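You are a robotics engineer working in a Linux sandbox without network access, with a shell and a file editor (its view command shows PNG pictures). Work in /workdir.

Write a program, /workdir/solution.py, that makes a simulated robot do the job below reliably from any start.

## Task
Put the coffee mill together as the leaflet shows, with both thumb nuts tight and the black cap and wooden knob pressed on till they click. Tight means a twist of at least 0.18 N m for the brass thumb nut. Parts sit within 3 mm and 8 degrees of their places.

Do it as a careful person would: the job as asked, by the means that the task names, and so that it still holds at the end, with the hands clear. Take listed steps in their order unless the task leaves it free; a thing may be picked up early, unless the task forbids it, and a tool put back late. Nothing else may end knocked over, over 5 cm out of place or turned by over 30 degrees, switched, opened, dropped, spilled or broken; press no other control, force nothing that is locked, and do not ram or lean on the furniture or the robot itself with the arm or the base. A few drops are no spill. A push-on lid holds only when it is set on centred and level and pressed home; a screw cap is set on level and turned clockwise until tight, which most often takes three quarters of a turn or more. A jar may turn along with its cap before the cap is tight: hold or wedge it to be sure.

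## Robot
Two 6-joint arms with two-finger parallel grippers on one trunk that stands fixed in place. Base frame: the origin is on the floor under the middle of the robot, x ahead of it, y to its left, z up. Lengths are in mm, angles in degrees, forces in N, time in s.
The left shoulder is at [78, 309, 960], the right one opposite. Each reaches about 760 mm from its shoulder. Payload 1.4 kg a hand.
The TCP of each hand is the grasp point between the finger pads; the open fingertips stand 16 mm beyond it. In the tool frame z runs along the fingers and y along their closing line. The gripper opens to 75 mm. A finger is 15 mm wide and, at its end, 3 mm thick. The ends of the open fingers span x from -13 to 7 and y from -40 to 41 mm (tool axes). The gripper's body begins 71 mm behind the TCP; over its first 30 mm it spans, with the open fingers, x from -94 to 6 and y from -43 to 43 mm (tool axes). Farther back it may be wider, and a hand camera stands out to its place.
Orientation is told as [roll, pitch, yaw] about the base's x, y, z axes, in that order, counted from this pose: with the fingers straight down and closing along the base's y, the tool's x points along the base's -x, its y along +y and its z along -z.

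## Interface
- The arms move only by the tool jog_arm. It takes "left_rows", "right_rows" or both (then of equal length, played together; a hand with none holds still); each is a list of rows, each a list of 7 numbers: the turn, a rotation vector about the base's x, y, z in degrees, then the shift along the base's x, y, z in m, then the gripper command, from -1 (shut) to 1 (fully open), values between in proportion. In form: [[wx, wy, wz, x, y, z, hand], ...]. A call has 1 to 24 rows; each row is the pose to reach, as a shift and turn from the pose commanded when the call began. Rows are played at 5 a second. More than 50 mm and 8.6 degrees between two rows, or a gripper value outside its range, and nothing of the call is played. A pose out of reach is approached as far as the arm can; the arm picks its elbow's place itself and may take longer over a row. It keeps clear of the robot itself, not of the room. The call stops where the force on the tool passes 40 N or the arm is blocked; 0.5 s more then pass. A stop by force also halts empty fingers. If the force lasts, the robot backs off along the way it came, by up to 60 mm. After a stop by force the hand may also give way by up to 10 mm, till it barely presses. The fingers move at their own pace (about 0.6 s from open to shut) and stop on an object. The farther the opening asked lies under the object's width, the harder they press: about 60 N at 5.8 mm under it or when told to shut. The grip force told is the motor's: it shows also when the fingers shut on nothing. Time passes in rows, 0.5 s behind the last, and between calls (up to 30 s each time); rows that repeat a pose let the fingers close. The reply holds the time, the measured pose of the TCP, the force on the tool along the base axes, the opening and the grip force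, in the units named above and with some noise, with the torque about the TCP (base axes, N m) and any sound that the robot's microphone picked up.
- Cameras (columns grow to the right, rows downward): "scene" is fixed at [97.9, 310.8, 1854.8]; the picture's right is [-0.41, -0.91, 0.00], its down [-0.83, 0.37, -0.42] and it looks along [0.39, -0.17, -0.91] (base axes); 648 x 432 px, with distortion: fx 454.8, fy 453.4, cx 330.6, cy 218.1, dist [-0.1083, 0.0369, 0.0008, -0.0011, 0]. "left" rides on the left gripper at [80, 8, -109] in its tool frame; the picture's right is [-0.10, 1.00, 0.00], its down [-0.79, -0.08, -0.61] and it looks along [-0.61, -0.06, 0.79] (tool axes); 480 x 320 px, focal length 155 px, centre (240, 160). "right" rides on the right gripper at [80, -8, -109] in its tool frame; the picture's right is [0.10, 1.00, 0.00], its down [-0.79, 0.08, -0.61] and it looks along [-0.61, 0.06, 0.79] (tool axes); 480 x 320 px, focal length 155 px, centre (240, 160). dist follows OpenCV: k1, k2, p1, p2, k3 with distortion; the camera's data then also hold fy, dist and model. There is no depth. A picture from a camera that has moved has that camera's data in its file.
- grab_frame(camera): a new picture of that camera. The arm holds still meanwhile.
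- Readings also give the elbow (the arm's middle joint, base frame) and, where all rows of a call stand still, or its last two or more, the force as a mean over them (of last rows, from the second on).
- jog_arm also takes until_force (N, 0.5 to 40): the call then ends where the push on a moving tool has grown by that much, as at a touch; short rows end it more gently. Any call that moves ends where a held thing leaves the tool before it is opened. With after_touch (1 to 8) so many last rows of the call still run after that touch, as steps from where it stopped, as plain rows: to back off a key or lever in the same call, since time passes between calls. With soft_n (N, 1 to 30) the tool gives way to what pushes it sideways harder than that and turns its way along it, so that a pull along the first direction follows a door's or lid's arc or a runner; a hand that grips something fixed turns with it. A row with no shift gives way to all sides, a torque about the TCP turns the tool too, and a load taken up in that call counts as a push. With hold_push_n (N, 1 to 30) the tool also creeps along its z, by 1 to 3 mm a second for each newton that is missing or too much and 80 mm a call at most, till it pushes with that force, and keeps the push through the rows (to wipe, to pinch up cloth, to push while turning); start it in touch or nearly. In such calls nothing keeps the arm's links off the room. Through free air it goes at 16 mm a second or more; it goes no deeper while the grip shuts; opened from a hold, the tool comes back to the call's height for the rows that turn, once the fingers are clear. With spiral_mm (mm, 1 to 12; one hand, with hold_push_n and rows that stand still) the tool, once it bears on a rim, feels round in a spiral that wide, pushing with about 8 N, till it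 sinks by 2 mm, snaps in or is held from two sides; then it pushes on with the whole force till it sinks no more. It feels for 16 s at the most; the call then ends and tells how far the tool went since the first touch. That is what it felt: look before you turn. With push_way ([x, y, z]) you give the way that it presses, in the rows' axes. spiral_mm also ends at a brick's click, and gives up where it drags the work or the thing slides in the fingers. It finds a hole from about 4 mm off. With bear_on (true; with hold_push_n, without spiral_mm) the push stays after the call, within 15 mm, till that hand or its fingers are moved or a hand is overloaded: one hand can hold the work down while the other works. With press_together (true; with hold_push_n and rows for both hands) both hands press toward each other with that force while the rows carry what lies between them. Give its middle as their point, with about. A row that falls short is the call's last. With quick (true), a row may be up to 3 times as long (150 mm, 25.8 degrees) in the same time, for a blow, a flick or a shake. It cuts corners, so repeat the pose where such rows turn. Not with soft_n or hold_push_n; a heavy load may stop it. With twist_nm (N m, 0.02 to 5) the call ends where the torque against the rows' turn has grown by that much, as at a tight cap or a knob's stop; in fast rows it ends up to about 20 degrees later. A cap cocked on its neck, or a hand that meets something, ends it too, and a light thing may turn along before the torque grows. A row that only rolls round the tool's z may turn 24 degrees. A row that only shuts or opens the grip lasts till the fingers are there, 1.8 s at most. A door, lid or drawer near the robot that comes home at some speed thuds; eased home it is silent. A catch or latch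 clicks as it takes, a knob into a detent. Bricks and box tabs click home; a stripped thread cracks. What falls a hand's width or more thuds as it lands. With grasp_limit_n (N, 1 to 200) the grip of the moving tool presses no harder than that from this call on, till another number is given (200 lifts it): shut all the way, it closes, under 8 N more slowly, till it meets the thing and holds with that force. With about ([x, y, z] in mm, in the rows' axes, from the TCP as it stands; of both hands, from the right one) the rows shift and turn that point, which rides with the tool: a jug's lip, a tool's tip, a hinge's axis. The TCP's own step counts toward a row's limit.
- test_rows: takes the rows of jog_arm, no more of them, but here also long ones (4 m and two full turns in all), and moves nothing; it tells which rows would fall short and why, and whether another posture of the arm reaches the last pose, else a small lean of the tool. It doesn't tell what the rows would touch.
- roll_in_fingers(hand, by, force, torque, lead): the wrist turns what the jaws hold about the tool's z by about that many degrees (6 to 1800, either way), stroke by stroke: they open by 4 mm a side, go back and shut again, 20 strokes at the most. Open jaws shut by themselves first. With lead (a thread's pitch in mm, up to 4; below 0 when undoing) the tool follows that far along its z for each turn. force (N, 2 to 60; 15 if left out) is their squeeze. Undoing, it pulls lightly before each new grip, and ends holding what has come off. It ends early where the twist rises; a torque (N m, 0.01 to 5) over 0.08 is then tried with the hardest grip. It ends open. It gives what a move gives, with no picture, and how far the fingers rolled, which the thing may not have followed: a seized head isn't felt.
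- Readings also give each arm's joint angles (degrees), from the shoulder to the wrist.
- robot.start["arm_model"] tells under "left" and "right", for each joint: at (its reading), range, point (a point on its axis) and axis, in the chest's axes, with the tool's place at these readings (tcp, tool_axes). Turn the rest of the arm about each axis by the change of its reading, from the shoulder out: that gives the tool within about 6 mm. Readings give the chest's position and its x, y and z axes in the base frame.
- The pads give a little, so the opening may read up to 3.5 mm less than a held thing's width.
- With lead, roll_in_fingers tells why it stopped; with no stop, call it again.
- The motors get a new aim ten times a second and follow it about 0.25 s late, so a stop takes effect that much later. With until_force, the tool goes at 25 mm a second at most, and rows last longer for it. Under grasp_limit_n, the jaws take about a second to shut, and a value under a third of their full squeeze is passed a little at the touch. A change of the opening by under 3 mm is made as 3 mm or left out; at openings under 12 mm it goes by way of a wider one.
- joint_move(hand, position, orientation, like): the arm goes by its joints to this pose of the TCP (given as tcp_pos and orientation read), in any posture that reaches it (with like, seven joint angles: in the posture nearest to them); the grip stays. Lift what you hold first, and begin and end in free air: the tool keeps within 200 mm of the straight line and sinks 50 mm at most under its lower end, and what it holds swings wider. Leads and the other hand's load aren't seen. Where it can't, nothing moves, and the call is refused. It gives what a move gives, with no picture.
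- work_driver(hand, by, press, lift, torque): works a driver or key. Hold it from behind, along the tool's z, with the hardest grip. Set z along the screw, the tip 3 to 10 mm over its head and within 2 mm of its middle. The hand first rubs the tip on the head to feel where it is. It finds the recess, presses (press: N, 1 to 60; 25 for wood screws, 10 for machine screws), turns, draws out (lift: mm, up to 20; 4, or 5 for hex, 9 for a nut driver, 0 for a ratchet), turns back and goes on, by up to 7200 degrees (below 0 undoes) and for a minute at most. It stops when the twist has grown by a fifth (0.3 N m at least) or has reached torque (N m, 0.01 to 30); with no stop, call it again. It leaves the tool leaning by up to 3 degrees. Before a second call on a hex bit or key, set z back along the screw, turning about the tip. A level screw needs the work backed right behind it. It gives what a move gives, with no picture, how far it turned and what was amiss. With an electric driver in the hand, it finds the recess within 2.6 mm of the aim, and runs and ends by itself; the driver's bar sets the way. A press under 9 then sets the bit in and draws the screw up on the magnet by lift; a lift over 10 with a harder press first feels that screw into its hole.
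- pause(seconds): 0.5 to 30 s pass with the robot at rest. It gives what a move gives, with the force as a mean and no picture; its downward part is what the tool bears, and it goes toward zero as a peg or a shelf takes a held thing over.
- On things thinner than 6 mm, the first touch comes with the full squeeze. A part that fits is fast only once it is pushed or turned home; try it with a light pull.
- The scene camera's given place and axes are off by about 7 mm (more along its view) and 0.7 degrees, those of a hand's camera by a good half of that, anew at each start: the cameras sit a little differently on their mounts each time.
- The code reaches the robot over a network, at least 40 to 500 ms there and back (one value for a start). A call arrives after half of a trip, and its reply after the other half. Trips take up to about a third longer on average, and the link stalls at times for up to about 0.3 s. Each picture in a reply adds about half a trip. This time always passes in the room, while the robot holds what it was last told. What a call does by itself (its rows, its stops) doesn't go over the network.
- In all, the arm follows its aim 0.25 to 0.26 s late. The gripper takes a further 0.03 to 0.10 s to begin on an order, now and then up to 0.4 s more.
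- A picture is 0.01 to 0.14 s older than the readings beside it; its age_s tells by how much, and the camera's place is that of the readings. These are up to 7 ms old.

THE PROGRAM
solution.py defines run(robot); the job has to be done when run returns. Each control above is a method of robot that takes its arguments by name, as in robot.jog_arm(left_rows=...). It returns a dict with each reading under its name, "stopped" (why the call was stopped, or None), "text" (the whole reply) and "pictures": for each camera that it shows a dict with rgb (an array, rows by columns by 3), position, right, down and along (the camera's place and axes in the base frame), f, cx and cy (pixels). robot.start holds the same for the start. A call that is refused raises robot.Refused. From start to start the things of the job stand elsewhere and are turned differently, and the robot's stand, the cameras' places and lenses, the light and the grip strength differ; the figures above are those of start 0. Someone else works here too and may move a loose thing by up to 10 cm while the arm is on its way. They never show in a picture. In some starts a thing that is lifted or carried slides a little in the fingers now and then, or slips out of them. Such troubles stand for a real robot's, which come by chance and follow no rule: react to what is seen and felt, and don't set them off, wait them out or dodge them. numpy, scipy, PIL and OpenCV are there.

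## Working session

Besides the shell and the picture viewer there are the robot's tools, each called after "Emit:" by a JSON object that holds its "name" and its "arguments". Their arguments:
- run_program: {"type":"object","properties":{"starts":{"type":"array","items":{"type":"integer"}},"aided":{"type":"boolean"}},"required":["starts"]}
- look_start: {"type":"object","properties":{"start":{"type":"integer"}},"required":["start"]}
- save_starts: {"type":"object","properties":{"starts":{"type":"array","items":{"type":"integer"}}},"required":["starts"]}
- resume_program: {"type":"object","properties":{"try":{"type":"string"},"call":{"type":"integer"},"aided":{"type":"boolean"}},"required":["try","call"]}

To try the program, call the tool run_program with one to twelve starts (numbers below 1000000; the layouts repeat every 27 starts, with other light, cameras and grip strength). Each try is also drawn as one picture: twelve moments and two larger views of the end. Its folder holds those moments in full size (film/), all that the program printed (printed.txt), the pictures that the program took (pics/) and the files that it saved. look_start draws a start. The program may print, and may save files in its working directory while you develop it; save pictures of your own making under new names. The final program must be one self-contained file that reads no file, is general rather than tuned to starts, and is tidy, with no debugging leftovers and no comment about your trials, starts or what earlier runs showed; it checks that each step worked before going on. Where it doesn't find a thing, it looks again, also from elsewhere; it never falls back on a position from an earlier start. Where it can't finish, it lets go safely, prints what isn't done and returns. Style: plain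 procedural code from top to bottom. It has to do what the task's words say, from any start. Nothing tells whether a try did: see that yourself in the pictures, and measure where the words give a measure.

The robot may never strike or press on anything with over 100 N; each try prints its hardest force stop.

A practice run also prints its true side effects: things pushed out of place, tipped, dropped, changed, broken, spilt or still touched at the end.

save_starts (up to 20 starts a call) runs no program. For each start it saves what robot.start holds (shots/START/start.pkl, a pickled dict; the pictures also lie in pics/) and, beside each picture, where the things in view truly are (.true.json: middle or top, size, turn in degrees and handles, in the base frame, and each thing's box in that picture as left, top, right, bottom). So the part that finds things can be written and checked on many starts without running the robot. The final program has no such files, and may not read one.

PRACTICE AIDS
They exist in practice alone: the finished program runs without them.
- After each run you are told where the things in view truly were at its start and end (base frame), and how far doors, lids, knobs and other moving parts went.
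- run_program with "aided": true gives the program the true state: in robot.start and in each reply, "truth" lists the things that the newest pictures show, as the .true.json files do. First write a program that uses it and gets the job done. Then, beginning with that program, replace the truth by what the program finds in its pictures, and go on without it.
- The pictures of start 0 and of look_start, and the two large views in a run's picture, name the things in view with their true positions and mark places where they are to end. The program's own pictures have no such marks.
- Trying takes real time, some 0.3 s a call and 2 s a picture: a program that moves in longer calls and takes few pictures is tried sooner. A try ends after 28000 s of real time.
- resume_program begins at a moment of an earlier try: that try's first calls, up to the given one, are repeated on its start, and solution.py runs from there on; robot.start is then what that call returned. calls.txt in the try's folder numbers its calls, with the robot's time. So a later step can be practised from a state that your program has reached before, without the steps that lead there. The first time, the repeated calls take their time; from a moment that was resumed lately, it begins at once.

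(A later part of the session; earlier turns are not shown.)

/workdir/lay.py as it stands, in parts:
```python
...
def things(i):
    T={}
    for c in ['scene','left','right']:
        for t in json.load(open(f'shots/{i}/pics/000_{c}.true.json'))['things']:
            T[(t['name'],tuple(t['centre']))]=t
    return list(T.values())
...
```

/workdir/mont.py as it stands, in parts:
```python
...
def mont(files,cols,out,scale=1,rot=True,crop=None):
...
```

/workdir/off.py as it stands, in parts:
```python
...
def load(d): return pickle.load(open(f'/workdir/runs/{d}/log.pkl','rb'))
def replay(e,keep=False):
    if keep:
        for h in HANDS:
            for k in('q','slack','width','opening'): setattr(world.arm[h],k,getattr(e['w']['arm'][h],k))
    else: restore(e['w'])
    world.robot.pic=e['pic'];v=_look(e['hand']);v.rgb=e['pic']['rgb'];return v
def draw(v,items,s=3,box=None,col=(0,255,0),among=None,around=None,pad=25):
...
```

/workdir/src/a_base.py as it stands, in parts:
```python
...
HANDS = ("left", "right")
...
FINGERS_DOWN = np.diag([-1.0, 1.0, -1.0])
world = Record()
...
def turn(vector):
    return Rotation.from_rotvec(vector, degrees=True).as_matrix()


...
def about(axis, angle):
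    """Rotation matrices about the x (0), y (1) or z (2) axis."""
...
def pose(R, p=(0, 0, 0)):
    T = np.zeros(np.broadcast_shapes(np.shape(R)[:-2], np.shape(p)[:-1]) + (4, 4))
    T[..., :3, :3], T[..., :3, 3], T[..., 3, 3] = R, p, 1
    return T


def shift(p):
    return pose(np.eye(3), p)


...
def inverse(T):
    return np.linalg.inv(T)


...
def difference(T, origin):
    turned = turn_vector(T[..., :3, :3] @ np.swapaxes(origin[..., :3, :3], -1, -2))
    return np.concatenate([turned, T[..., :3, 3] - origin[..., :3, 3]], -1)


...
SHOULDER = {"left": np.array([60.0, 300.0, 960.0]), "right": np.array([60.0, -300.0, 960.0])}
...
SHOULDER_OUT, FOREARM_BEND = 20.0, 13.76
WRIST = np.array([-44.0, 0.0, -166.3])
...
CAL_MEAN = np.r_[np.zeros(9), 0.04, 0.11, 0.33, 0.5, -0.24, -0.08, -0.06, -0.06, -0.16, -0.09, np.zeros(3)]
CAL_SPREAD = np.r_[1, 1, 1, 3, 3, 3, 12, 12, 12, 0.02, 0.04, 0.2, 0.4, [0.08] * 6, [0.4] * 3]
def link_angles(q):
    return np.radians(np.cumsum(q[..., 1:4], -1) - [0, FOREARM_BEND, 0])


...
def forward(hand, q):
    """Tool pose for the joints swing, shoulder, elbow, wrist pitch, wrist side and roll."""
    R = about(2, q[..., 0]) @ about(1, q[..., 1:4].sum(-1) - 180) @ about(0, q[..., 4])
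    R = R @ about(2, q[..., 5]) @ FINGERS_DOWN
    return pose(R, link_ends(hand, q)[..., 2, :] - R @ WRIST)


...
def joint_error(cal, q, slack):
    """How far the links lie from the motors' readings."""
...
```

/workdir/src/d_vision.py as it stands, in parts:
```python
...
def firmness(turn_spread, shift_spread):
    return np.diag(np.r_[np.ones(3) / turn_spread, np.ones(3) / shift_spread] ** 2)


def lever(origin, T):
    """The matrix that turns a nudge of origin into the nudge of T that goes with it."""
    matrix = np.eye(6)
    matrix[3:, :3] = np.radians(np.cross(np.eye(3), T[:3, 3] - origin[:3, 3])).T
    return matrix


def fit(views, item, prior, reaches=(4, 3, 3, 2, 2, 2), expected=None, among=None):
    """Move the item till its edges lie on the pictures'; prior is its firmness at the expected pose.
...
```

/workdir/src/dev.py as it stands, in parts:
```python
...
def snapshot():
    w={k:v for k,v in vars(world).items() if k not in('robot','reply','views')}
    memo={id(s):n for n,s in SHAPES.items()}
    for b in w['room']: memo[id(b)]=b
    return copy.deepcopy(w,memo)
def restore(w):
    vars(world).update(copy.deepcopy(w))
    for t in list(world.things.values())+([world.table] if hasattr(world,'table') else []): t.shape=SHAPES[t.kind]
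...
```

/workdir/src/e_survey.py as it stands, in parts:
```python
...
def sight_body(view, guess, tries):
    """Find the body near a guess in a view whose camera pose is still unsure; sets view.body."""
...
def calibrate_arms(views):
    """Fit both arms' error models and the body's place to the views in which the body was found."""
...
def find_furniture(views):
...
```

Emit:
{"name": "run_program", "arguments": {"starts": [0,3], "aided": true}}

```text
start 0: the program ran to its end; ended at 161 s after 60 calls; force stops 0; side effects: none; picture: runs/010_start0/film.png
truly, at the start (base frame, mm): grounds drawer middle [523.0, -332.0, 761.0], turned -16.0 degrees; ring burr middle [524.0, 345.0, 749.0], turned 86.0 degrees; burr spindle middle [683.0, 69.0, 806.0], turned -53.0 degrees; bean hopper middle [420.0, -49.0, 763.0], turned -48.0 degrees; brass bush middle [432.0, 346.0, 749.0], turned 161.0 degrees; hopper lid middle [545.0, 497.0, 752.0], turned 77.0 degrees; grind dial middle [452.0, 112.0, 749.0], turned 45.0 degrees; mill crank middle [567.0, -209.0, 755.0], turned -157.0 degrees; brass thumb nut middle [659.0, -200.0, 749.0], turned 104.0 degrees; brass thumb nut middle [539.0, -133.0, 749.0], turned 80.0 degrees; black spindle cap middle [477.0, 217.0, 750.0], turned -174.0 degrees; wooden crank knob middle [426.0, -208.0, 754.0], turned 67.0 degrees; leaflet middle [679.0, 456.0, 888.0], turned -93.0 degrees
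truly, at the end (base frame, mm): grounds drawer middle [523.0, -332.0, 761.0], turned -16.0 degrees; ring burr middle [524.0, 345.0, 749.0], turned 86.0 degrees; burr spindle middle [683.0, 69.0, 806.0], turned -53.0 degrees; bean hopper middle [420.0, -49.0, 763.0], turned -48.0 degrees; brass bush middle [432.0, 346.0, 749.0], turned 161.0 degrees; hopper lid middle [545.0, 497.0, 752.0], turned 77.0 degrees; grind dial middle [452.0, 112.0, 749.0], turned 45.0 degrees; mill crank middle [567.0, -209.0, 755.0], turned -157.0 degrees; brass thumb nut middle [659.0, -200.0, 749.0], turned 104.0 degrees; brass thumb nut middle [539.0, -133.0, 749.0], turned 80.0 degrees; black spindle cap middle [477.0, 217.0, 750.0], turned -174.0 degrees; wooden crank knob middle [426.0, -208.0, 754.0], turned 67.0 degrees; leaflet middle [679.0, 456.0, 888.0], turned -93.0 degrees
22 [0.15 0.16 0.15 0.6  0.81 0.4 ] [0.52 0.55 0.55 3.66 3.67 3.99] [ 0.    0.01 -0.4  12.3   2.18 -0.  ] 11

start 3: the program ran to its end; ended at 161 s after 59 calls; force stops 0; side effects: none; picture: runs/010_start3/film.png
truly, at the start (base frame, mm): grounds drawer middle [519.0, 76.0, 761.0], turned -167.0 degrees; ring burr middle [273.0, 335.0, 749.0], turned 158.0 degrees; burr spindle middle [325.0, 457.0, 806.0], turned 97.0 degrees; bean hopper middle [451.0, -137.0, 763.0], turned 176.0 degrees; brass bush middle [221.0, 467.0, 749.0], turned -66.0 degrees; hopper lid middle [282.0, 58.0, 752.0], turned 137.0 degrees; grind dial middle [325.0, 558.0, 749.0], turned -1.0 degrees; mill crank middle [297.0, 201.0, 755.0], turned 62.0 degrees; brass thumb nut middle [379.0, -249.0, 749.0], turned -5.0 degrees; brass thumb nut middle [300.0, -297.0, 749.0], turned -156.0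 degrees; black spindle cap middle [362.0, 337.0, 750.0], turned -158.0 degrees; wooden crank knob middle [442.0, -222.0, 754.0], turned -9.0 degrees; leaflet middle [478.0, 509.0, 888.0], turned -90.0 degrees
truly, at the end (base frame, mm): grounds drawer middle [519.0, 76.0, 761.0], turned -167.0 degrees; ring burr middle [273.0, 335.0, 749.0], turned 158.0 degrees; burr spindle middle [325.0, 457.0, 806.0], turned 97.0 degrees; bean hopper middle [451.0, -137.0, 763.0], turned 176.0 degrees; brass bush middle [221.0, 467.0, 749.0], turned -66.0 degrees; hopper lid middle [282.0, 58.0, 752.0], turned 137.0 degrees; grind dial middle [325.0, 558.0, 749.0], turned -1.0 degrees; mill crank middle [297.0, 201.0, 755.0], turned 62.0 degrees; brass thumb nut middle [379.0, -249.0, 749.0], turned -5.0 degrees; brass thumb nut middle [300.0, -297.0, 749.0], turned -156.0 degrees; black spindle cap middle [362.0, 337.0, 750.0], turned -158.0 degrees; wooden crank knob middle [442.0, -222.0, 754.0], turned -9.0 degrees; leaflet middle [478.0, 509.0, 888.0], turned -90.0 degrees
20 [0.25 0.38 0.14 0.92 0.76 0.57] [0.88 1.15 0.83 4.45 4.23 3.47] [ 0.    0.    1.26 -2.91 10.32 -0.  ] 12
```

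```bash
cd /workdir && cat > t2.py <<'E'
exec(open('off.py').read())
L=load(sys.argv[1]);restore(L[-1]['w']);V=[replay(e,True) for e in L];ims=[]
B=world.things['body']
for v in V:
    sight_body(v,B.T,10)
calibrate_arms(V);B=world.things['body']
for v in V:
    if v.body: print(v.hand,v.q.round(),v.slack,round(v.body.score,2),int(v.body.seen),difference(v.body.T,B.T))
for h in HANDS: print(world.arm[h].cal)
find_furniture(V);print(difference(world.table.T,B.T),world.table.score)
for v in V[6:12]+V[14:20]: ims.append(draw(v,[B,world.table,world.things['leaflet']],1))
mont(ims,3,'v/a.png')
E
python t2.py 010_start3
```

```text
left [ 20. -13. 111.  62.  -2.  -6.] [-1. -1.  1. -1. -1. -1.] 0.47 424 [-0.54 -0.03 -0.27 -0.32 -0.2  -1.43]
left [ -9. -18. 115.  57.   2.   3.] [-1. -1.  1. -1.  1.  1.] 0.47 359 [-0.48 -0.4  -0.3   0.4   0.32 -0.39]
left [-32. -21. 120.  48.   6.  10.] [-1. -1.  1. -1.  1.  1.] 0.53 376 [-0.24 -0.45 -0.02 -0.13 -0.44  1.59]
right [  9. -18. 116.  57.  -2.  -3.] [ 1. -1.  1. -1. -1. -1.] 0.54 378 [-0.12  0.37  0.06 -0.76 -0.6  -1.4 ]
right [ 32. -21. 120.  48.  -6. -10.] [ 1. -1.  1. -1. -1. -1.] 0.54 295 [-0.17 -0.15 -0.11  1.36 -0.09  0.42]
left [-32. -39. 144.  47.  24.  35.] [-1. -1.  1. -1.  1.  1.] 0.53 309 [ 0.09 -0.06 -0.17  2.6  -0.9  -0.14]
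left [-34.  15.  99.  60.   9. -88.] [-1.  1. -1.  1. -1. -1.] 0.53 218 [-0.26  0.55  0.2   0.95  0.67  0.28]
left [-14.  -5. 120.  58. -13.  52.] [ 1. -1.  1. -1. -1.  1.] 0.48 269 [-0.33 -0.26 -0.38 -1.08 -1.14  0.28]
left [-40.  20.  85.  71.   9.  22.] [-1.  1. -1.  1.  1. -1.] 0.48 347 [-0.29 -0.39 -0.45 -0.   -1.56  0.42]
left [ 65. -26. 131.  56. -23. -47.] [ 1. -1.  1.  1. -1. -1.] 0.49 392 [-0.84  0.07 -0.83  3.49 -4.01 -1.94]
left [-24.   3. 108.  47.  -5.  -3.] [-1.    1.   -1.   -0.69  1.    1.  ] 0.51 441 [ 0.05 -0.01  0.01 -1.18 -0.41  0.25]
left [-20.  10.  99.  61.  23.  59.] [ 1.  1. -1.  1.  1.  1.] 0.5 357 [-0.53  0.5  -0.05 -1.08 -1.15 -0.37]
left [-65. -28. 128.  53.  25.  68.] [-1. -1.  1. -1.  1.  1.] 0.49 246 [ 0.7  -1.19  0.49  2.66 -0.6   1.87]
right [ 49.  10. 108.  22.   9.  89.] [ 1.    0.93  1.   -1.    1.    1.  ] 0.62 266 [ 0.52  0.74  0.14 -0.87  1.32  0.88]
right [ 45.  41.  55.  58.  -4. -14.] [-1.  1. -1.  1. -1. -1.] 0.54 467 [-0.13  0.22 -0.08 -0.33 -0.94 -0.67]
right [42. 28. 77. 42. 15. 42.] [ 1.  1. -1. -1. -1.  1.] 0.61 295 [ 0.61  0.47 -0.01  0.23  0.21  0.07]
right [ 49.  33.  65.  78.  -9. -86.] [ 1.  1. -1.  1. -1. -1.] 0.61 448 [ 0.21 -0.1   0.17 -0.71  2.15  1.8 ]
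right [61. 41. 57. 57. -3. 78.] [ 1. -1.  1. -1.  1.  1.] 0.63 247 [-0.01  0.48  0.11 -0.47 -0.13  0.2 ]
right [ 52.  31.  60.  64.   1. -47.] [-1. -1.  1.  1.  1. -1.] 0.6 352 [-0.07 -0.35 -0.14  0.38  0.28  0.11]
right [-7. 22. 87. 71. 23. 25.] [-1.  1. -1.  1.  1.  1.] 0.58 232 [ 0.2   0.52  0.53 -4.42  3.8  -3.46]
[ 0.51  0.86 -0.99 -1.24 -5.36 -2.36 -2.98  2.75  6.4   0.04  0.11  0.47  0.88 -0.18 -0.08 -0.06 -0.09 -0.09 -0.03 -0.63  0.   -0.24]
[-0.97  1.03 -0.6   2.44 -1.96 -3.92  2.98 -2.75  6.43  0.05  0.1   0.44  0.16 -0.15 -0.07  0.08 -0.13 -0.12 -0.02 -0.01 -0.56 -0.25]
[ 0.01  0.01  0.01 10.36  4.25 -0.01] 0.2603530832413436
```

View /workdir/v/a.png

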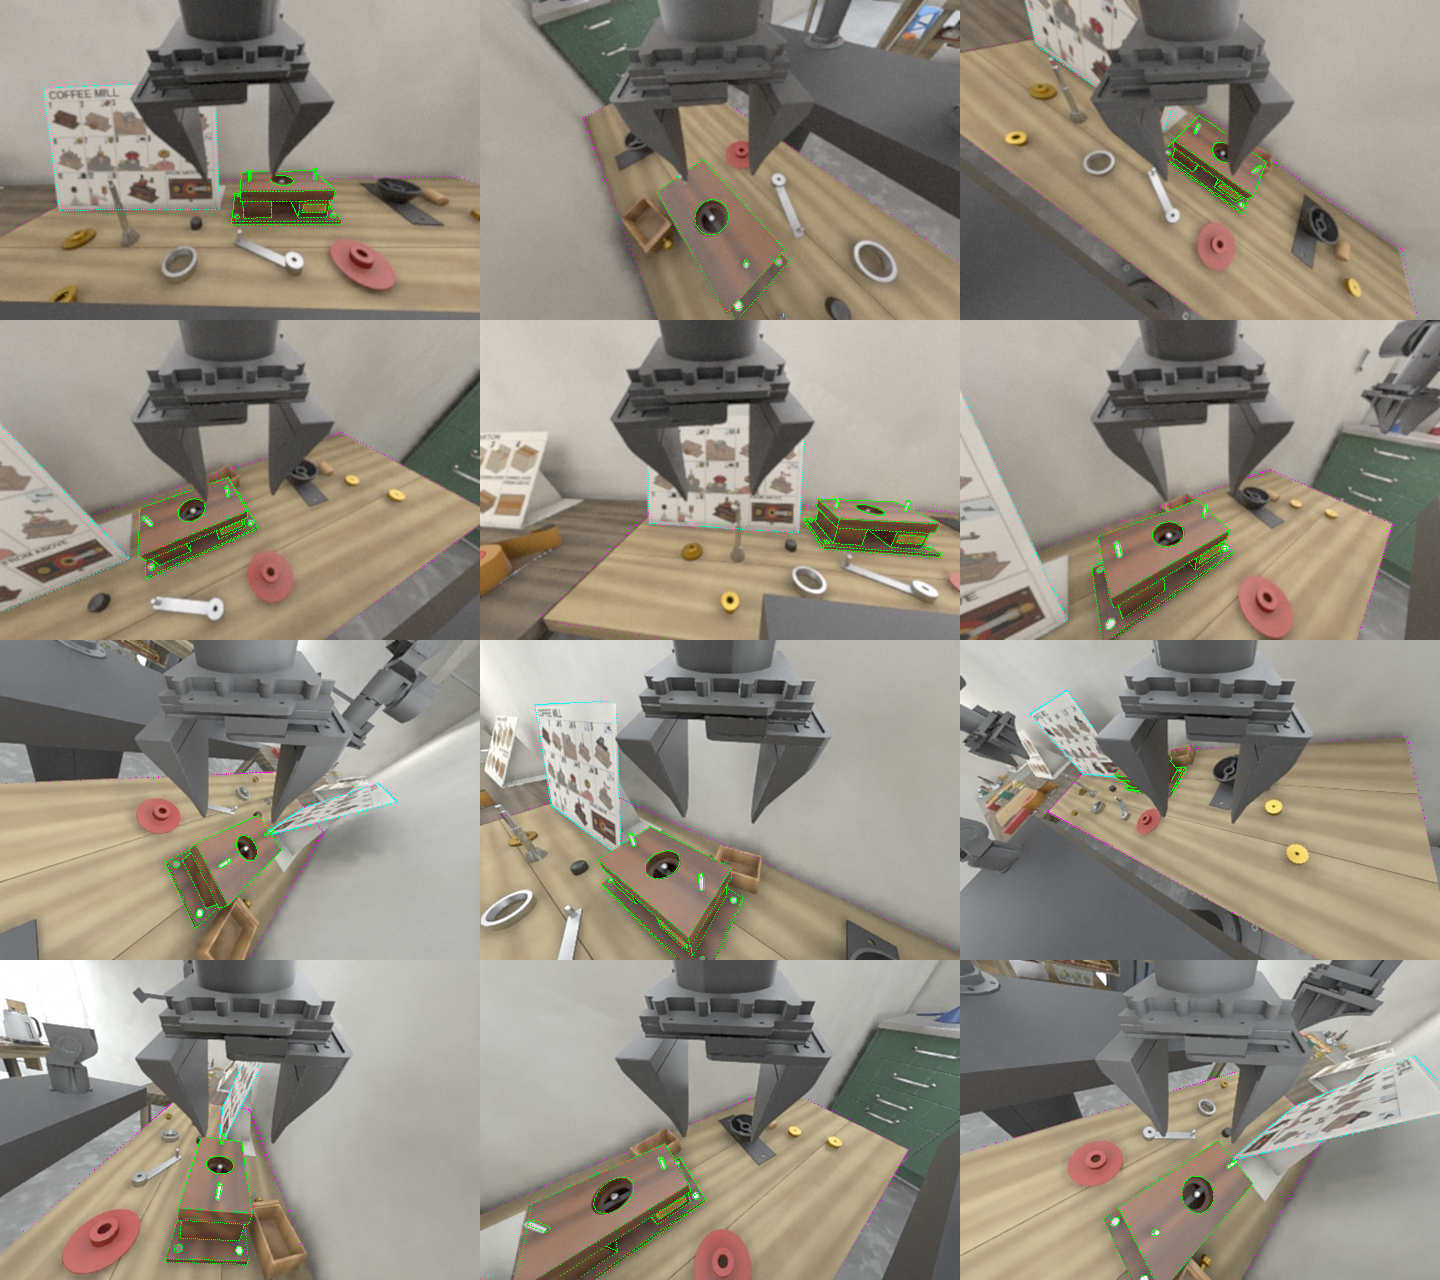

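Emit:
{"name": "run_program", "arguments": {"starts": [13,14,15,16,17,18,19,20,21,22,23,24], "aided": true}}

```text
start 13: the program ran to its end; ended at 149 s after 58 calls; force stops 0; side effects: none; picture: runs/011_start13/film.png
truly, at the start (base frame, mm): grounds drawer middle [474.0, -340.0, 761.0], turned 93.0 degrees; ring burr middle [617.0, 51.0, 749.0], turned -39.0 degrees; burr spindle middle [456.0, 306.0, 806.0], turned -135.0 degrees; bean hopper middle [493.0, -132.0, 763.0], turned -18.0 degrees; hopper lid middle [392.0, 486.0, 752.0], turned 104.0 degrees; grind dial middle [302.0, 400.0, 749.0], turned 64.0 degrees; mill crank middle [340.0, 89.0, 755.0], turned -71.0 degrees; brass thumb nut middle [582.0, -306.0, 749.0], turned -102.0 degrees; brass thumb nut middle [563.0, -249.0, 749.0], turned 83.0 degrees; black spindle cap middle [305.0, 496.0, 750.0], turned 63.0 degrees; wooden crank knob middle [320.0, -72.0, 754.0], turned 168.0 degrees; leaflet middle [554.0, 464.0, 888.0], turned -84.0 degrees
truly, at the end (base frame, mm): grounds drawer middle [474.0, -340.0, 761.0], turned 93.0 degrees; ring burr middle [617.0, 51.0, 749.0], turned -39.0 degrees; burr spindle middle [456.0, 306.0, 806.0], turned -135.0 degrees; bean hopper middle [493.0, -132.0, 763.0], turned -18.0 degrees; hopper lid middle [392.0, 486.0, 752.0], turned 104.0 degrees; grind dial middle [302.0, 400.0, 749.0], turned 64.0 degrees; brass thumb nut middle [582.0, -306.0, 749.0], turned -102.0 degrees; brass thumb nut middle [563.0, -249.0, 749.0], turned 83.0 degrees; black spindle cap middle [305.0, 496.0, 750.0], turned 63.0 degrees; wooden crank knob middle [320.0, -72.0, 754.0], turned 168.0 degrees; leaflet middle [554.0, 464.0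, 888.0], turned -84.0 degrees
21 [0.16 0.11 0.08 0.34 0.78 0.45] [0.49 0.83 0.32 1.66 1.69 3.75] [ 0.01  0.01 -0.28  8.77  4.5  -0.  ] 13

start 14: the program ran to its end; ended at 158 s after 58 calls; force stops 0; side effects: none; picture: runs/011_start14/film.png
truly, at the start (base frame, mm): grounds drawer middle [432.0, -253.0, 761.0], turned -107.0 degrees; ring burr middle [458.0, 346.0, 749.0], turned -125.0 degrees; burr spindle middle [450.0, 449.0, 806.0], turned -18.0 degrees; bean hopper middle [335.0, 138.0, 763.0], turned -99.0 degrees; brass bush middle [457.0, 267.0, 749.0], turned 169.0 degrees; hopper lid middle [296.0, 305.0, 752.0], turned 75.0 degrees; grind dial middle [348.0, 618.0, 749.0], turned -101.0 degrees; mill crank middle [427.0, -132.0, 755.0], turned -165.0 degrees; brass thumb nut middle [546.0, -125.0, 749.0], turned 30.0 degrees; brass thumb nut middle [410.0, -15.0, 749.0], turned -39.0 degrees; black spindle cap middle [440.0, 515.0, 750.0], turned 54.0 degrees; wooden crank knob middle [564.0, -33.0, 754.0], turned 44.0 degrees; leaflet middle [582.0, 472.0, 888.0], turned -91.0 degrees
truly, at the end (base frame, mm): grounds drawer middle [432.0, -253.0, 761.0], turned -107.0 degrees; ring burr middle [458.0, 346.0, 749.0], turned -125.0 degrees; burr spindle middle [450.0, 449.0, 806.0], turned -18.0 degrees; bean hopper middle [335.0, 138.0, 763.0], turned -99.0 degrees; brass bush middle [457.0, 267.0, 749.0], turned 169.0 degrees; hopper lid middle [296.0, 305.0, 752.0], turned 75.0 degrees; grind dial middle [348.0, 618.0, 749.0], turned -101.0 degrees; mill crank middle [427.0, -132.0, 755.0], turned -165.0 degrees; brass thumb nut middle [546.0, -125.0, 749.0], turned 30.0 degrees; brass thumb nut middle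 [410.0, -15.0, 749.0], turned -39.0 degrees; black spindle cap middle [440.0, 515.0, 750.0], turned 54.0 degrees; wooden crank knob middle [564.0, -33.0, 754.0], turned 44.0 degrees; leaflet middle [582.0, 472.0, 888.0], turned -91.0 degrees
22 [0.13 0.27 0.12 0.94 0.58 0.94] [0.7  1.03 1.03 4.9  4.68 4.35] [ 0.01  0.01 -0.39  9.23  0.26 -0.  ] 13

start 15: the program ran to its end; ended at 168 s after 60 calls; force stops 0; side effects: none; picture: runs/011_start15/film.png
truly, at the start (base frame, mm): grounds drawer middle [518.0, -258.0, 761.0], turned 76.0 degrees; ring burr middle [359.0, 257.0, 749.0], turned 153.0 degrees; burr spindle middle [442.0, 412.0, 806.0], turned 140.0 degrees; bean hopper middle [565.0, -69.0, 763.0], turned -16.0 degrees; brass bush middle [365.0, 588.0, 749.0], turned -126.0 degrees; hopper lid middle [334.0, 487.0, 752.0], turned -151.0 degrees; grind dial middle [434.0, 615.0, 749.0], turned 95.0 degrees; mill crank middle [363.0, 100.0, 755.0], turned 104.0 degrees; brass thumb nut middle [448.0, 40.0, 749.0], turned -91.0 degrees; brass thumb nut middle [375.0, -200.0, 749.0], turned -126.0 degrees; black spindle cap middle [356.0, 387.0, 750.0], turned -179.0 degrees; wooden crank knob middle [395.0, -110.0, 754.0], turned 152.0 degrees; leaflet middle [559.0, 562.0, 888.0], turned -84.0 degrees
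truly, at the end (base frame, mm): grounds drawer middle [518.0, -258.0, 761.0], turned 76.0 degrees; ring burr middle [359.0, 257.0, 749.0], turned 153.0 degrees; burr spindle middle [442.0, 412.0, 806.0], turned 140.0 degrees; bean hopper middle [565.0, -69.0, 763.0], turned -16.0 degrees; brass bush middle [365.0, 588.0, 749.0], turned -126.0 degrees; hopper lid middle [334.0, 487.0, 752.0], turned -151.0 degrees; grind dial middle [434.0, 615.0, 749.0], turned 95.0 degrees; mill crank middle [363.0, 100.0, 755.0], turned 104.0 degrees; brass thumb nut middle [448.0, 40.0, 749.0], turned -91.0 degrees; brass thumb nut middle [375.0, -200.0, 749.0], turned -126.0 degrees; black spindle cap middle [356.0, 387.0, 750.0], turned -179.0 degrees; wooden crank knob middle [395.0, -110.0, 754.0], turned 152.0 degrees; leaflet middle [559.0, 562.0, 888.0], turned -84.0 degrees
21 [0.14 0.22 0.12 0.78 1.17 0.62] [0.49 0.47 0.41 2.28 3.77 1.93] [ 0.    0.01  0.58  4.37  9.41 -0.  ] 13

start 16: the program ran to its end; ended at 139 s after 59 calls; force stops 0; side effects: none; picture: runs/011_start16/film.png
truly, at the start (base frame, mm): grounds drawer middle [482.0, -287.0, 761.0], turned 9.0 degrees; ring burr middle [491.0, 330.0, 749.0], turned 50.0 degrees; burr spindle middle [557.0, 559.0, 806.0], turned 134.0 degrees; bean hopper middle [459.0, -112.0, 763.0], turned -135.0 degrees; brass bush middle [486.0, 490.0, 749.0], turned 61.0 degrees; hopper lid middle [382.0, 407.0, 752.0], turned 54.0 degrees; grind dial middle [441.0, 251.0, 749.0], turned -46.0 degrees; mill crank middle [388.0, 117.0, 755.0], turned 34.0 degrees; brass thumb nut middle [353.0, -302.0, 749.0], turned 7.0 degrees; brass thumb nut middle [356.0, -374.0, 749.0], turned 107.0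 degrees; black spindle cap middle [484.0, 554.0, 750.0], turned -31.0 degrees; wooden crank knob middle [285.0, 71.0, 754.0], turned -60.0 degrees; leaflet middle [652.0, 439.0, 888.0], turned -96.0 degrees
truly, at the end (base frame, mm): grounds drawer middle [482.0, -287.0, 761.0], turned 9.0 degrees; ring burr middle [491.0, 330.0, 749.0], turned 50.0 degrees; burr spindle middle [557.0, 559.0, 806.0], turned 134.0 degrees; bean hopper middle [459.0, -112.0, 763.0], turned -135.0 degrees; brass bush middle [486.0, 490.0, 749.0], turned 61.0 degrees; hopper lid middle [382.0, 407.0, 752.0], turned 54.0 degrees; grind dial middle [441.0, 251.0, 749.0], turned -46.0 degrees; mill crank middle [388.0, 117.0, 755.0], turned 34.0 degrees; brass thumb nut middle [353.0, -302.0, 749.0], turned 7.0 degrees; brass thumb nut middle [356.0, -374.0, 749.0], turned 107.0 degrees; black spindle cap middle [484.0, 554.0, 750.0], turned -31.0 degrees; wooden crank knob middle [285.0, 71.0, 754.0], turned -60.0 degrees; leaflet middle [652.0, 439.0, 888.0], turned -96.0 degrees
22 [0.12 0.19 0.22 1.1  0.57 0.66] [0.84 0.72 0.66 4.39 2.01 4.47] [ 0.    0.01  0.25 11.65  8.15 -0.  ] 14

start 17: the program ran to its end; ended at 143 s after 60 calls; force stops 0; side effects: none; picture: runs/011_start17/film.png
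truly, at the start (base frame, mm): grounds drawer middle [599.0, -108.0, 761.0], turned -3.0 degrees; ring burr middle [345.0, 161.0, 749.0], turned -171.0 degrees; burr spindle middle [489.0, 572.0, 806.0], turned -66.0 degrees; bean hopper middle [498.0, -88.0, 763.0], turned -85.0 degrees; brass bush middle [494.0, 332.0, 749.0], turned 154.0 degrees; hopper lid middle [370.0, 324.0, 752.0], turned 43.0 degrees; grind dial middle [445.0, 68.0, 749.0], turned 83.0 degrees; mill crank middle [368.0, -229.0, 755.0], turned -95.0 degrees; brass thumb nut middle [381.0, 21.0, 749.0], turned -2.0 degrees; brass thumb nut middle [421.0, -260.0, 749.0], turned -39.0 degrees; black spindle cap middle [409.0, 540.0, 750.0], turned 149.0 degrees; wooden crank knob middle [551.0, -256.0, 754.0], turned -137.0 degrees; leaflet middle [607.0, 491.0, 888.0], turned -89.0 degrees
truly, at the end (base frame, mm): grounds drawer middle [599.0, -108.0, 761.0], turned -3.0 degrees; ring burr middle [345.0, 161.0, 749.0], turned -171.0 degrees; burr spindle middle [489.0, 572.0, 806.0], turned -66.0 degrees; bean hopper middle [498.0, -88.0, 763.0], turned -85.0 degrees; brass bush middle [494.0, 332.0, 749.0], turned 154.0 degrees; hopper lid middle [370.0, 324.0, 752.0], turned 43.0 degrees; grind dial middle [445.0, 68.0, 749.0], turned 83.0 degrees; mill crank middle [368.0, -229.0, 755.0], turned -95.0 degrees; brass thumb nut middle [381.0, 21.0, 749.0], turned -2.0 degrees; brass thumb nut middle [421.0, -260.0, 749.0], turned -39.0 degrees; black spindle cap middle [409.0, 540.0, 750.0], turned 149.0 degrees; wooden crank knob middle [551.0, -256.0, 754.0], turned -137.0 degrees; leaflet middle [607.0, 491.0, 888.0], turned -89.0 degrees
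21 [0.12 0.17 0.09 0.81 0.77 0.63] [1.26 1.13 0.64 5.79 7.15 5.77] [ 0.    0.   -0.67  8.62 -3.46 -0.  ] 14

start 18: the program ran to its end; ended at 148 s after 61 calls; force stops 0; side effects: none; picture: runs/011_start18/film.png
truly, at the start (base frame, mm): grounds drawer middle [506.0, -40.0, 761.0], turned -83.0 degrees; ring burr middle [371.0, 396.0, 749.0], turned 57.0 degrees; burr spindle middle [362.0, 177.0, 806.0], turned -78.0 degrees; bean hopper middle [642.0, -27.0, 763.0], turned -99.0 degrees; brass bush middle [354.0, 493.0, 749.0], turned -35.0 degrees; hopper lid middle [481.0, 363.0, 752.0], turned -95.0 degrees; grind dial middle [499.0, 574.0, 749.0], turned 127.0 degrees; mill crank middle [408.0, -62.0, 755.0], turned -99.0 degrees; brass thumb nut middle [374.0, 76.0, 749.0], turned 177.0 degrees; brass thumb nut middle [511.0, -150.0, 749.0], turned 123.0 degrees; black spindle cap middle [433.0, 144.0, 750.0], turned -167.0 degrees; wooden crank knob middle [409.0, -254.0, 754.0], turned 156.0 degrees
truly, at the end (base frame, mm): grounds drawer middle [506.0, -40.0, 761.0], turned -83.0 degrees; ring burr middle [371.0, 396.0, 749.0], turned 57.0 degrees; burr spindle middle [362.0, 177.0, 806.0], turned -78.0 degrees; bean hopper middle [642.0, -27.0, 763.0], turned -99.0 degrees; brass bush middle [354.0, 493.0, 749.0], turned -35.0 degrees; hopper lid middle [481.0, 363.0, 752.0], turned -95.0 degrees; grind dial middle [499.0, 574.0, 749.0], turned 127.0 degrees; mill crank middle [408.0, -62.0, 755.0], turned -99.0 degrees; brass thumb nut middle [374.0, 76.0, 749.0], turned 177.0 degrees; brass thumb nut middle [511.0, -150.0, 749.0], turned 123.0 degrees; black spindle cap middle [433.0, 144.0, 750.0],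 turned -167.0 degrees; wooden crank knob middle [409.0, -254.0, 754.0], turned 156.0 degrees; leaflet middle [628.0, 527.0, 888.0], turned -87.0 degrees
21 [0.1  0.14 0.07 0.52 0.62 0.86] [0.7  1.77 0.6  8.8  8.16 5.58] [-0.    0.   -1.53 -3.41 -0.24 -0.  ] 13

start 19: the program ran to its end; ended at 155 s after 58 calls; force stops 0; side effects: none; picture: runs/011_start19/film.png
truly, at the start (base frame, mm): grounds drawer middle [597.0, -232.0, 761.0], turned -54.0 degrees; ring burr middle [468.0, 541.0, 749.0], turned 160.0 degrees; burr spindle middle [417.0, 288.0, 806.0], turned 56.0 degrees; bean hopper middle [510.0, 19.0, 763.0], turned -9.0 degrees; brass bush middle [344.0, 378.0, 749.0], turned -109.0 degrees; hopper lid middle [455.0, 400.0, 752.0], turned -123.0 degrees; grind dial middle [314.0, 577.0, 749.0], turned -34.0 degrees; mill crank middle [416.0, 183.0, 755.0], turned -105.0 degrees; brass thumb nut middle [375.0, -208.0, 749.0], turned -40.0 degrees; brass thumb nut middle [646.0, -131.0, 749.0], turned -12.0 degrees; black spindle cap middle [461.0, 615.0, 750.0], turned -118.0 degrees; wooden crank knob middle [470.0, -107.0, 754.0], turned -130.0 degrees; leaflet middle [584.0, 564.0, 888.0], turned -84.0 degrees
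truly, at the end (base frame, mm): grounds drawer middle [597.0, -232.0, 761.0], turned -54.0 degrees; ring burr middle [468.0, 541.0, 749.0], turned 160.0 degrees; burr spindle middle [417.0, 288.0, 806.0], turned 56.0 degrees; bean hopper middle [510.0, 19.0, 763.0], turned -9.0 degrees; brass bush middle [344.0, 378.0, 749.0], turned -109.0 degrees; hopper lid middle [455.0, 400.0, 752.0], turned -123.0 degrees; grind dial middle [314.0, 577.0, 749.0], turned -34.0 degrees; mill crank middle [416.0, 183.0, 755.0], turned -105.0 degrees; brass thumb nut middle [375.0, -208.0, 749.0], turned -40.0 degrees; brass thumb nut middle [646.0, -131.0, 749.0], turned -12.0 degrees; wooden crank knob middle [470.0, -107.0, 754.0], turned -130.0 degrees; leaflet middle [584.0, 564.0, 888.0], turned -84.0 degrees
21 [0.15 0.16 0.11 0.21 0.66 0.4 ] [0.56 0.51 0.4  1.12 3.65 4.57] [ 0.01  0.   -0.1   9.22  7.91 -0.  ] 13

start 20: the program ran to its end; ended at 153 s after 56 calls; force stops 0; side effects: none; picture: runs/011_start20/film.png
truly, at the start (base frame, mm): grounds drawer middle [655.0, -35.0, 761.0], turned -167.0 degrees; ring burr middle [440.0, 250.0, 749.0], turned 154.0 degrees; burr spindle middle [533.0, 264.0, 806.0], turned 54.0 degrees; bean hopper middle [505.0, -149.0, 763.0], turned -85.0 degrees; brass bush middle [420.0, 458.0, 749.0], turned -159.0 degrees; hopper lid middle [424.0, 93.0, 752.0], turned 31.0 degrees; grind dial middle [342.0, 193.0, 749.0], turned 113.0 degrees; mill crank middle [387.0, -65.0, 755.0], turned -91.0 degrees; brass thumb nut middle [652.0, -272.0, 749.0], turned 164.0 degrees; brass thumb nut middle [508.0, -287.0, 749.0], turned 3.0 degrees; black spindle cap middle [392.0, 351.0, 750.0], turned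 -169.0 degrees; wooden crank knob middle [421.0, -228.0, 754.0], turned 148.0 degrees; leaflet middle [635.0, 476.0, 888.0], turned -86.0 degrees
truly, at the end (base frame, mm): grounds drawer middle [655.0, -35.0, 761.0], turned -167.0 degrees; ring burr middle [440.0, 250.0, 749.0], turned 154.0 degrees; burr spindle middle [533.0, 264.0, 806.0], turned 54.0 degrees; bean hopper middle [505.0, -149.0, 763.0], turned -85.0 degrees; brass bush middle [420.0, 458.0, 749.0], turned -159.0 degrees; hopper lid middle [424.0, 93.0, 752.0], turned 31.0 degrees; grind dial middle [342.0, 193.0, 749.0], turned 113.0 degrees; mill crank middle [387.0, -65.0, 755.0], turned -91.0 degrees; brass thumb nut middle [652.0, -272.0, 749.0], turned 164.0 degrees; brass thumb nut middle [508.0, -287.0, 749.0], turned 3.0 degrees; black spindle cap middle [392.0, 351.0, 750.0], turned -169.0 degrees; wooden crank knob middle [421.0, -228.0, 754.0], turned 148.0 degrees; leaflet middle [635.0, 476.0, 888.0], turned -86.0 degrees
22 [0.18 0.26 0.15 1.12 0.98 1.1 ] [0.99 0.91 0.62 3.69 4.43 4.58] [ 0.    0.01  0.48 10.09  6.41  0.  ] 13

start 21: the program ran to its end; ended at 144 s after 58 calls; force stops 0; side effects: none; picture: runs/011_start21/film.png
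truly, at the start (base frame, mm): grounds drawer middle [478.0, -219.0, 761.0], turned 116.0 degrees; ring burr middle [389.0, 554.0, 749.0], turned 158.0 degrees; burr spindle middle [527.0, 350.0, 806.0], turned -111.0 degrees; bean hopper middle [446.0, -50.0, 763.0], turned -32.0 degrees; brass bush middle [555.0, 607.0, 749.0], turned 52.0 degrees; hopper lid middle [424.0, 374.0, 752.0], turned -131.0 degrees; grind dial middle [367.0, 198.0, 749.0], turned -2.0 degrees; mill crank middle [428.0, 96.0, 755.0], turned 26.0 degrees; brass thumb nut middle [652.0, -5.0, 749.0], turned 63.0 degrees; brass thumb nut middle [379.0, -222.0, 749.0], turned -94.0 degrees; black spindle cap middle [402.0, 476.0, 750.0], turned -71.0 degrees; wooden crank knob middle [447.0, -350.0, 754.0], turned 147.0 degrees; leaflet middle [664.0, 470.0, 888.0], turned -92.0 degrees
truly, at the end (base frame, mm): grounds drawer middle [478.0, -219.0, 761.0], turned 116.0 degrees; burr spindle middle [527.0, 350.0, 806.0], turned -111.0 degrees; bean hopper middle [446.0, -50.0, 763.0], turned -32.0 degrees; hopper lid middle [424.0, 374.0, 752.0], turned -131.0 degrees; grind dial middle [367.0, 198.0, 749.0], turned -2.0 degrees; mill crank middle [428.0, 96.0, 755.0], turned 26.0 degrees; brass thumb nut middle [652.0, -5.0, 749.0], turned 63.0 degrees; brass thumb nut middle [379.0, -222.0, 749.0], turned -94.0 degrees; wooden crank knob middle [447.0, -350.0, 754.0], turned 147.0 degrees; leaflet middle [664.0, 470.0, 888.0], turned -92.0 degrees
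22 [0.13 0.12 0.1  0.5  0.93 0.44] [0.44 0.52 0.65 4.18 2.76 5.37] [ 0.01  0.01 -0.25 10.75  4.91 -0.  ] 14

start 22: the program ran to its end; ended at 158 s after 58 calls; force stops 0; side effects: none; picture: runs/011_start22/film.png
truly, at the start (base frame, mm): grounds drawer middle [601.0, -196.0, 761.0], turned -30.0 degrees; ring burr middle [449.0, 311.0, 749.0], turned -179.0 degrees; burr spindle middle [309.0, 504.0, 806.0], turned 14.0 degrees; bean hopper middle [362.0, 12.0, 763.0], turned -92.0 degrees; brass bush middle [425.0, 374.0, 749.0], turned 77.0 degrees; hopper lid middle [337.0, 197.0, 752.0], turned -98.0 degrees; grind dial middle [434.0, 549.0, 749.0], turned 41.0 degrees; mill crank middle [535.0, -95.0, 755.0], turned -12.0 degrees; brass thumb nut middle [446.0, -182.0, 749.0], turned -25.0 degrees; brass thumb nut middle [462.0, -360.0, 749.0], turned -171.0 degrees; black spindle cap middle [379.0, 279.0, 750.0], turned -175.0 degrees; wooden crank knob middle [351.0, -182.0, 754.0], turned 37.0 degrees; leaflet middle [584.0, 436.0, 888.0], turned -87.0 degrees
truly, at the end (base frame, mm): grounds drawer middle [601.0, -196.0, 761.0], turned -30.0 degrees; ring burr middle [449.0, 311.0, 749.0], turned -179.0 degrees; bean hopper middle [362.0, 12.0, 763.0], turned -92.0 degrees; brass bush middle [425.0, 374.0, 749.0], turned 77.0 degrees; hopper lid middle [337.0, 197.0, 752.0], turned -98.0 degrees; mill crank middle [535.0, -95.0, 755.0], turned -12.0 degrees; brass thumb nut middle [446.0, -182.0, 749.0], turned -25.0 degrees; brass thumb nut middle [462.0, -360.0, 749.0], turned -171.0 degrees; black spindle cap middle [379.0, 279.0, 750.0], turned -175.0 degrees; wooden crank knob middle [351.0, -182.0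, 754.0], turned 37.0 degrees; leaflet middle [584.0, 436.0, 888.0], turned -87.0 degrees
22 [0.11 0.19 0.14 0.8  0.48 0.57] [0.65 0.69 0.67 3.05 2.08 4.47] [ 0.01  0.01  0.06 10.09  6.74 -0.  ] 13

start 23: the program ran to its end; ended at 173 s after 59 calls; force stops 0; side effects: none; picture: runs/011_start23/film.png
truly, at the start (base frame, mm): grounds drawer middle [510.0, -428.0, 761.0], turned 179.0 degrees; ring burr middle [658.0, 73.0, 749.0], turned -173.0 degrees; burr spindle middle [533.0, 401.0, 806.0], turned 113.0 degrees; bean hopper middle [448.0, -132.0, 763.0], turned -41.0 degrees; brass bush middle [490.0, 32.0, 749.0], turned -147.0 degrees; hopper lid middle [498.0, 191.0, 752.0], turned 5.0 degrees; grind dial middle [403.0, 353.0, 749.0], turned 140.0 degrees; mill crank middle [613.0, -270.0, 755.0], turned 129.0 degrees; brass thumb nut middle [472.0, -303.0, 749.0], turned 1.0 degrees; brass thumb nut middle [424.0, -250.0, 749.0], turned -88.0 degrees; black spindle cap middle [396.0, 43.0, 750.0], turned -73.0 degrees; wooden crank knob middle [389.0, -485.0, 754.0], turned -117.0 degrees
truly, at the end (base frame, mm): grounds drawer middle [510.0, -428.0, 761.0], turned 179.0 degrees; burr spindle middle [533.0, 401.0, 806.0], turned 113.0 degrees; bean hopper middle [448.0, -132.0, 763.0], turned -41.0 degrees; brass bush middle [490.0, 32.0, 749.0], turned -147.0 degrees; grind dial middle [403.0, 353.0, 749.0], turned 140.0 degrees; mill crank middle [613.0, -270.0, 755.0], turned 129.0 degrees; brass thumb nut middle [472.0, -303.0, 749.0], turned 1.0 degrees; brass thumb nut middle [424.0, -250.0, 749.0], turned -88.0 degrees; black spindle cap middle [396.0, 43.0, 750.0], turned -73.0 degrees; wooden crank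 knob middle [389.0, -485.0, 754.0], turned -117.0 degrees; leaflet middle [652.0, 348.0, 888.0], turned -94.0 degrees
22 [0.11 0.13 0.12 0.5  0.84 0.74] [0.32 0.51 0.39 1.93 2.66 3.71] [ 0.01  0.01 -0.2  11.92  2.82 -0.  ] 13

start 24: the program ran to its end; ended at 133 s after 54 calls; force stops 0; side effects: none; picture: runs/011_start24/film.png
truly, at the start (base frame, mm): grounds drawer middle [614.0, -154.0, 761.0], turned 110.0 degrees; ring burr middle [365.0, 194.0, 749.0], turned -48.0 degrees; burr spindle middle [616.0, 226.0, 806.0], turned 122.0 degrees; bean hopper middle [476.0, -53.0, 763.0], turned -167.0 degrees; brass bush middle [497.0, 370.0, 749.0], turned 20.0 degrees; hopper lid middle [386.0, 686.0, 752.0], turned 60.0 degrees; grind dial middle [342.0, 389.0, 749.0], turned -8.0 degrees; mill crank middle [659.0, -33.0, 755.0], turned -100.0 degrees; brass thumb nut middle [596.0, -250.0, 749.0], turned -88.0 degrees; brass thumb nut middle [398.0, -218.0, 749.0], turned -16.0 degrees; black spindle cap middle [410.0, 411.0, 750.0], turned 52.0 degrees; wooden crank knob middle [414.0, 61.0, 754.0], turned 49.0 degrees
truly, at the end (base frame, mm): grounds drawer middle [614.0, -154.0, 761.0], turned 110.0 degrees; ring burr middle [365.0, 194.0, 749.0], turned -48.0 degrees; burr spindle middle [616.0, 226.0, 806.0], turned 122.0 degrees; bean hopper middle [476.0, -53.0, 763.0], turned -167.0 degrees; brass bush middle [497.0, 370.0, 749.0], turned 20.0 degrees; hopper lid middle [386.0, 686.0, 752.0], turned 60.0 degrees; grind dial middle [342.0, 389.0, 749.0], turned -8.0 degrees; mill crank middle [659.0, -33.0, 755.0], turned -100.0 degrees; brass thumb nut middle [596.0, -250.0, 749.0], turned -88.0 degrees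; brass thumb nut middle [398.0, -218.0, 749.0], turned -16.0 degrees; black spindle cap middle [410.0, 411.0, 750.0], turned 52.0 degrees; wooden crank knob middle [414.0, 61.0, 754.0], turned 49.0 degrees; leaflet middle [588.0, 567.0, 888.0], turned -84.0 degrees
21 [0.19 0.18 0.14 0.59 0.95 0.59] [0.62 0.83 1.86 3.9  5.18 2.98] [-0.   -0.    0.49  6.84  7.82 -0.  ] 13
```

```bash
cd /workdir && cat > t2.py <<'E'
exec(open('off.py').read())
for d in sys.argv[1:]:
    L=load(d);restore(L[-1]['w']);V=[replay(e,True) for e in L]
    B=world.things['body']
    for v in V:
        sight_body(v,B.T,10)
        if v.body: fit([v],v.body,firmness(5,40),(2,)*6,among=())
    calibrate_arms(V)
    tr={(t['name'],tuple(t['centre'])):t for e in L for t in e['truth']}
    for v in V: del v.tone,v.slopes,v.mask,v.rgb
    pickle.dump((snapshot(),V,list(tr.values())),open(f'v/s_{d}.pkl','wb'))
E
export OMP_NUM_THREADS=1; python t2.py 010_start0 010_start3 011_start1{3,4,5,6,7} & python t2.py 011_start{18,19,20,21,22,23,24}; wait
cat > t3.py <<'E'
exec(open('off.py').read())
DATA=[]
for f in sorted(glob.glob('v/s_*.pkl')):
    w,V,tr=pickle.load(open(f,'rb'));B=w['things']['body'].T
    for h in HANDS:
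        vs=[v for v in V if v.hand==h and v.body]
        cov=np.array([lever(v.body.T,v.T)@inverse(v.body.firm+1e-3*np.eye(6))@lever(v.body.T,v.T).T for v in vs])
        DATA.append(Record(h=h,f=f,q=np.array([v.q for v in vs]),s=np.array([v.slack for v in vs]),C=np.array([B@inverse(v.body.T)@v.T for v in vs]),cov=cov,cal=w['arm'][h].cal,mount=w['arm'][h].mount,B=B))
def small(x): return pose(turn(x[:3]),x[3:6])
G=dict(cal=CAL_SPREAD,tilt=np.ones(2)*.5,gain=np.ones(6)*.01,sin=np.ones(12)*.5,sin2=np.ones(12)*.2,tool=np.ones(3)*2,axes=np.ones(15)*.3,links=np.ones(15)*1.5,scale=np.ones(1)*.005,sag=np.ones(4)*.1,rollsag=np.ones(1)*.3,body=np.ones(3)*.3)
def model(D,P):
    cal=D.cal+P['cal'];q=D.q;a=np.radians(q)
    q=q+joint_error(cal,q,D.s)+P['gain']*(q-[0,10,90,50,0,0])+P['sin'][:6]*np.sin(a)+P['sin'][6:]*np.cos(a)+P['sin2'][:6]*np.sin(2*a)+P['sin2'][6:]*np.cos(2*a)
    la=link_angles(q);q[:,1]+=P['sag'][:3]@np.sin(la).T*5;q[:,2]+=P['sag'][3]*np.sin(la[:,2])*5
    F=forward(D.h,q);q[:,5]+=P['rollsag']*F[:,2,1]
    e=[small(np.r_[P['axes'][3*k:3*k+3],P['links'][3*k:3*k+3]]) for k in range(5)]
    fb=np.radians(FOREARM_BEND)
    T=shift(cal[6:9]+SHOULDER[D.h])@pose(turn(np.r_[P['tilt'],0]))@pose(about(2,q[:,0]))@shift([20,0,0])@e[0]@pose(about(1,q[:,1]))@shift([0,0,264])@e[1]@pose(about(1,q[:,2]))@shift([-252.24*np.sin(fb),0,252.24*np.cos(fb)])@e[2]@pose(about(1,q[:,3]))@shift([0,0,74])@e[3]@pose(about(1,-180)@about(0,q[:,4]))@e[4]@pose(about(2,q[:,5])@FINGERS_DOWN)@shift(-WRIST+P['tool'])
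    T=T@pose(turn(cal[19:22]))@D.mount
    C=D.C.copy();c=D.B[:3,3]+[0,0,40];C[:,:3,3]=c+(C[:,:3,3]-c)*(1+P['scale'])
    C=shift(c)@pose(turn(P['body']))@shift(-c)@C
    return difference(C,T).ravel()
from scipy.linalg import block_diag
for D in DATA:
    Z={k:0*v for k,v in G.items()};D.r=model(D,Z);D.J={}
    for k,v in G.items():
        D.J[k]=np.array([(D.r-model(D,{**Z,k:np.eye(len(v))[i]*v*.1}))*10 for i in range(len(v))]).T
    D.y=D.r+D.J['cal']@((D.cal-CAL_MEAN)/CAL_SPREAD)
pickle.dump((DATA,G),open('v/lin.pkl','wb'))
print(np.abs(np.concatenate([D.r for D in DATA]).reshape(-1,6)).mean(0), np.median(np.sqrt(np.concatenate([np.einsum('nii->ni',D.cov) for D in DATA])),0))
E
python t3.py
cat > t4.py <<'E'
exec(open('off.py').read())
from scipy.linalg import block_diag
DATA,G=pickle.load(open('v/lin.pkl','rb'))
names=[f'{k}{i}' for k in G for i in range(len(G[k]))];sc=np.concatenate(list(G.values()))
for D in DATA: D.A=np.hstack([D.J[k] for k in G]);D.w=np.ones(len(D.q))
mu=np.zeros(len(sc));var=np.ones(len(sc));kc=1;noise=np.array([.1,.1,.1,.4,.4,.4])**2
for it in range(150):
    M=[];Vv=[];R=[];ll=0;n2=[];k2=[]
    for D in DATA:
        Sb=[(kc*c+np.diag(noise))/w for c,w in zip(D.cov,D.w)];W=block_diag(*[inverse(s) for s in Sb])
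        P=inverse(D.A.T@W@D.A+np.diag(1/var));m=mu+P@D.A.T@W@(D.y-D.A@mu);M.append(m);Vv.append(np.diag(P))
        r=D.y-D.A@m;R.append(r);Q=W-W@D.A@P@D.A.T@W;a=W@r
        n2.append([((a**2).reshape(-1,6)/D.w[:,None]).sum(0),(np.diag(Q).reshape(-1,6)/D.w[:,None]).sum(0)]);C=block_diag(*(D.cov/D.w[:,None,None]));k2.append([a@C@a,(Q*C).sum()])
        chi=(r*a+np.diag(W@D.A@P@D.A.T)).reshape(-1,6).sum(1);D.w=(6+6)/(6+chi)
    M=np.array(M);Vv=np.array(Vv);g=1-Vv/var+1e-6;mu=mu+np.clip((M-mu).sum(0)/g.sum(0),-3,3)*0.15-mu*0.002;var=np.clip(var*(((M-mu)**2).sum(0)/g.sum(0)/var)**.5,1e-3,30)
    n2=np.sum(n2,0);noise=noise*(n2[0]/n2[1]);k2=np.sum(k2,0);kc*=k2[0]/k2[1]
print(kc,np.sqrt(noise),np.abs(np.concatenate(R).reshape(-1,6)).mean(0))
i=0
np.set_printoptions(precision=3)
for k in G:
    n=len(G[k]);print(k,'\n  mean',(mu*sc)[i:i+n],'\n  std ',(np.sqrt(var)*sc)[i:i+n]);i+=n
E
python t4.py
```

```text
[0.19 0.24 0.17 1.75 1.41 1.46] [0.22 0.23 0.18 1.32 1.6  1.14]
0.7661855439697984 [0.   0.   0.06 0.51 0.65 0.35] [0.14 0.16 0.12 1.14 1.17 1.12]
cal 
  mean [-0.055  0.119 -0.239  0.032  0.06  -0.     3.479  0.57   0.423  0.004 -0.033  0.031 -0.181  0.096  0.021  0.039  0.036  0.047  0.048  0.017  0.153 -0.057] 
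  std  [0.401 0.032 0.301 1.993 1.649 2.513 4.859 1.38  0.379 0.001 0.002 0.006 0.02  0.028 0.008 0.003 0.003 0.015 0.003 0.243 0.264 0.013]
tilt 
  mean [-0.018 -0.339] 
  std  [0.285 0.244]
gain 
  mean [ 0.002  0.     0.002  0.001 -0.001 -0.   ] 
  std  [0.    0.001 0.001 0.    0.    0.   ]
sin 
  mean [ 0.062  0.035 -0.127  0.05  -0.066 -0.004  0.001  0.214 -0.091 -0.063 -0.112  0.07 ] 
  std  [0.016 0.035 0.016 0.016 0.016 0.016 0.159 0.292 0.017 0.016 0.016 0.016]
sin2 
  mean [-0.029  0.035 -0.007  0.018 -0.036  0.01  -0.052  0.081  0.019 -0.06  -0.028 -0.001] 
  std  [0.006 0.02  0.01  0.006 0.006 0.006 0.008 0.006 0.006 0.006 0.006 0.006]
tool 
  mean [-1.984  0.066  0.149] 
  std  [0.063 0.251 0.68 ]
axes 
  mean [-0.015  0.119 -0.05  -0.021 -0.2    0.008 -0.06  -0.131  0.045  0.046 -0.456  0.063 -0.027  0.007 -0.237] 
  std  [0.088 0.009 0.042 0.032 0.13  0.064 0.009 0.799 0.009 0.193 0.075 0.021 0.195 0.009 0.316]
links 
  mean [-0.341 -0.194  0.423  0.936 -0.194  0.272 -0.243 -0.194 -0.953  0.708 -0.194 -2.536 -0.708 -0.078 -0.149] 
  std  [0.087 0.412 0.109 0.047 0.412 1.41  0.188 0.412 0.693 0.4   0.412 0.133 0.4   0.047 0.497]
scale 
  mean [-0.006] 
  std  [0.001]
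sag 
  mean [ 0.008  0.017 -0.036  0.021] 
  std  [0.007 0.003 0.018 0.003]
rollsag 
  mean [-0.065] 
  std  [0.009]
body 
  mean [ 0.134  0.158 -0.02 ] 
  std  [0.009 0.083 0.009]
```

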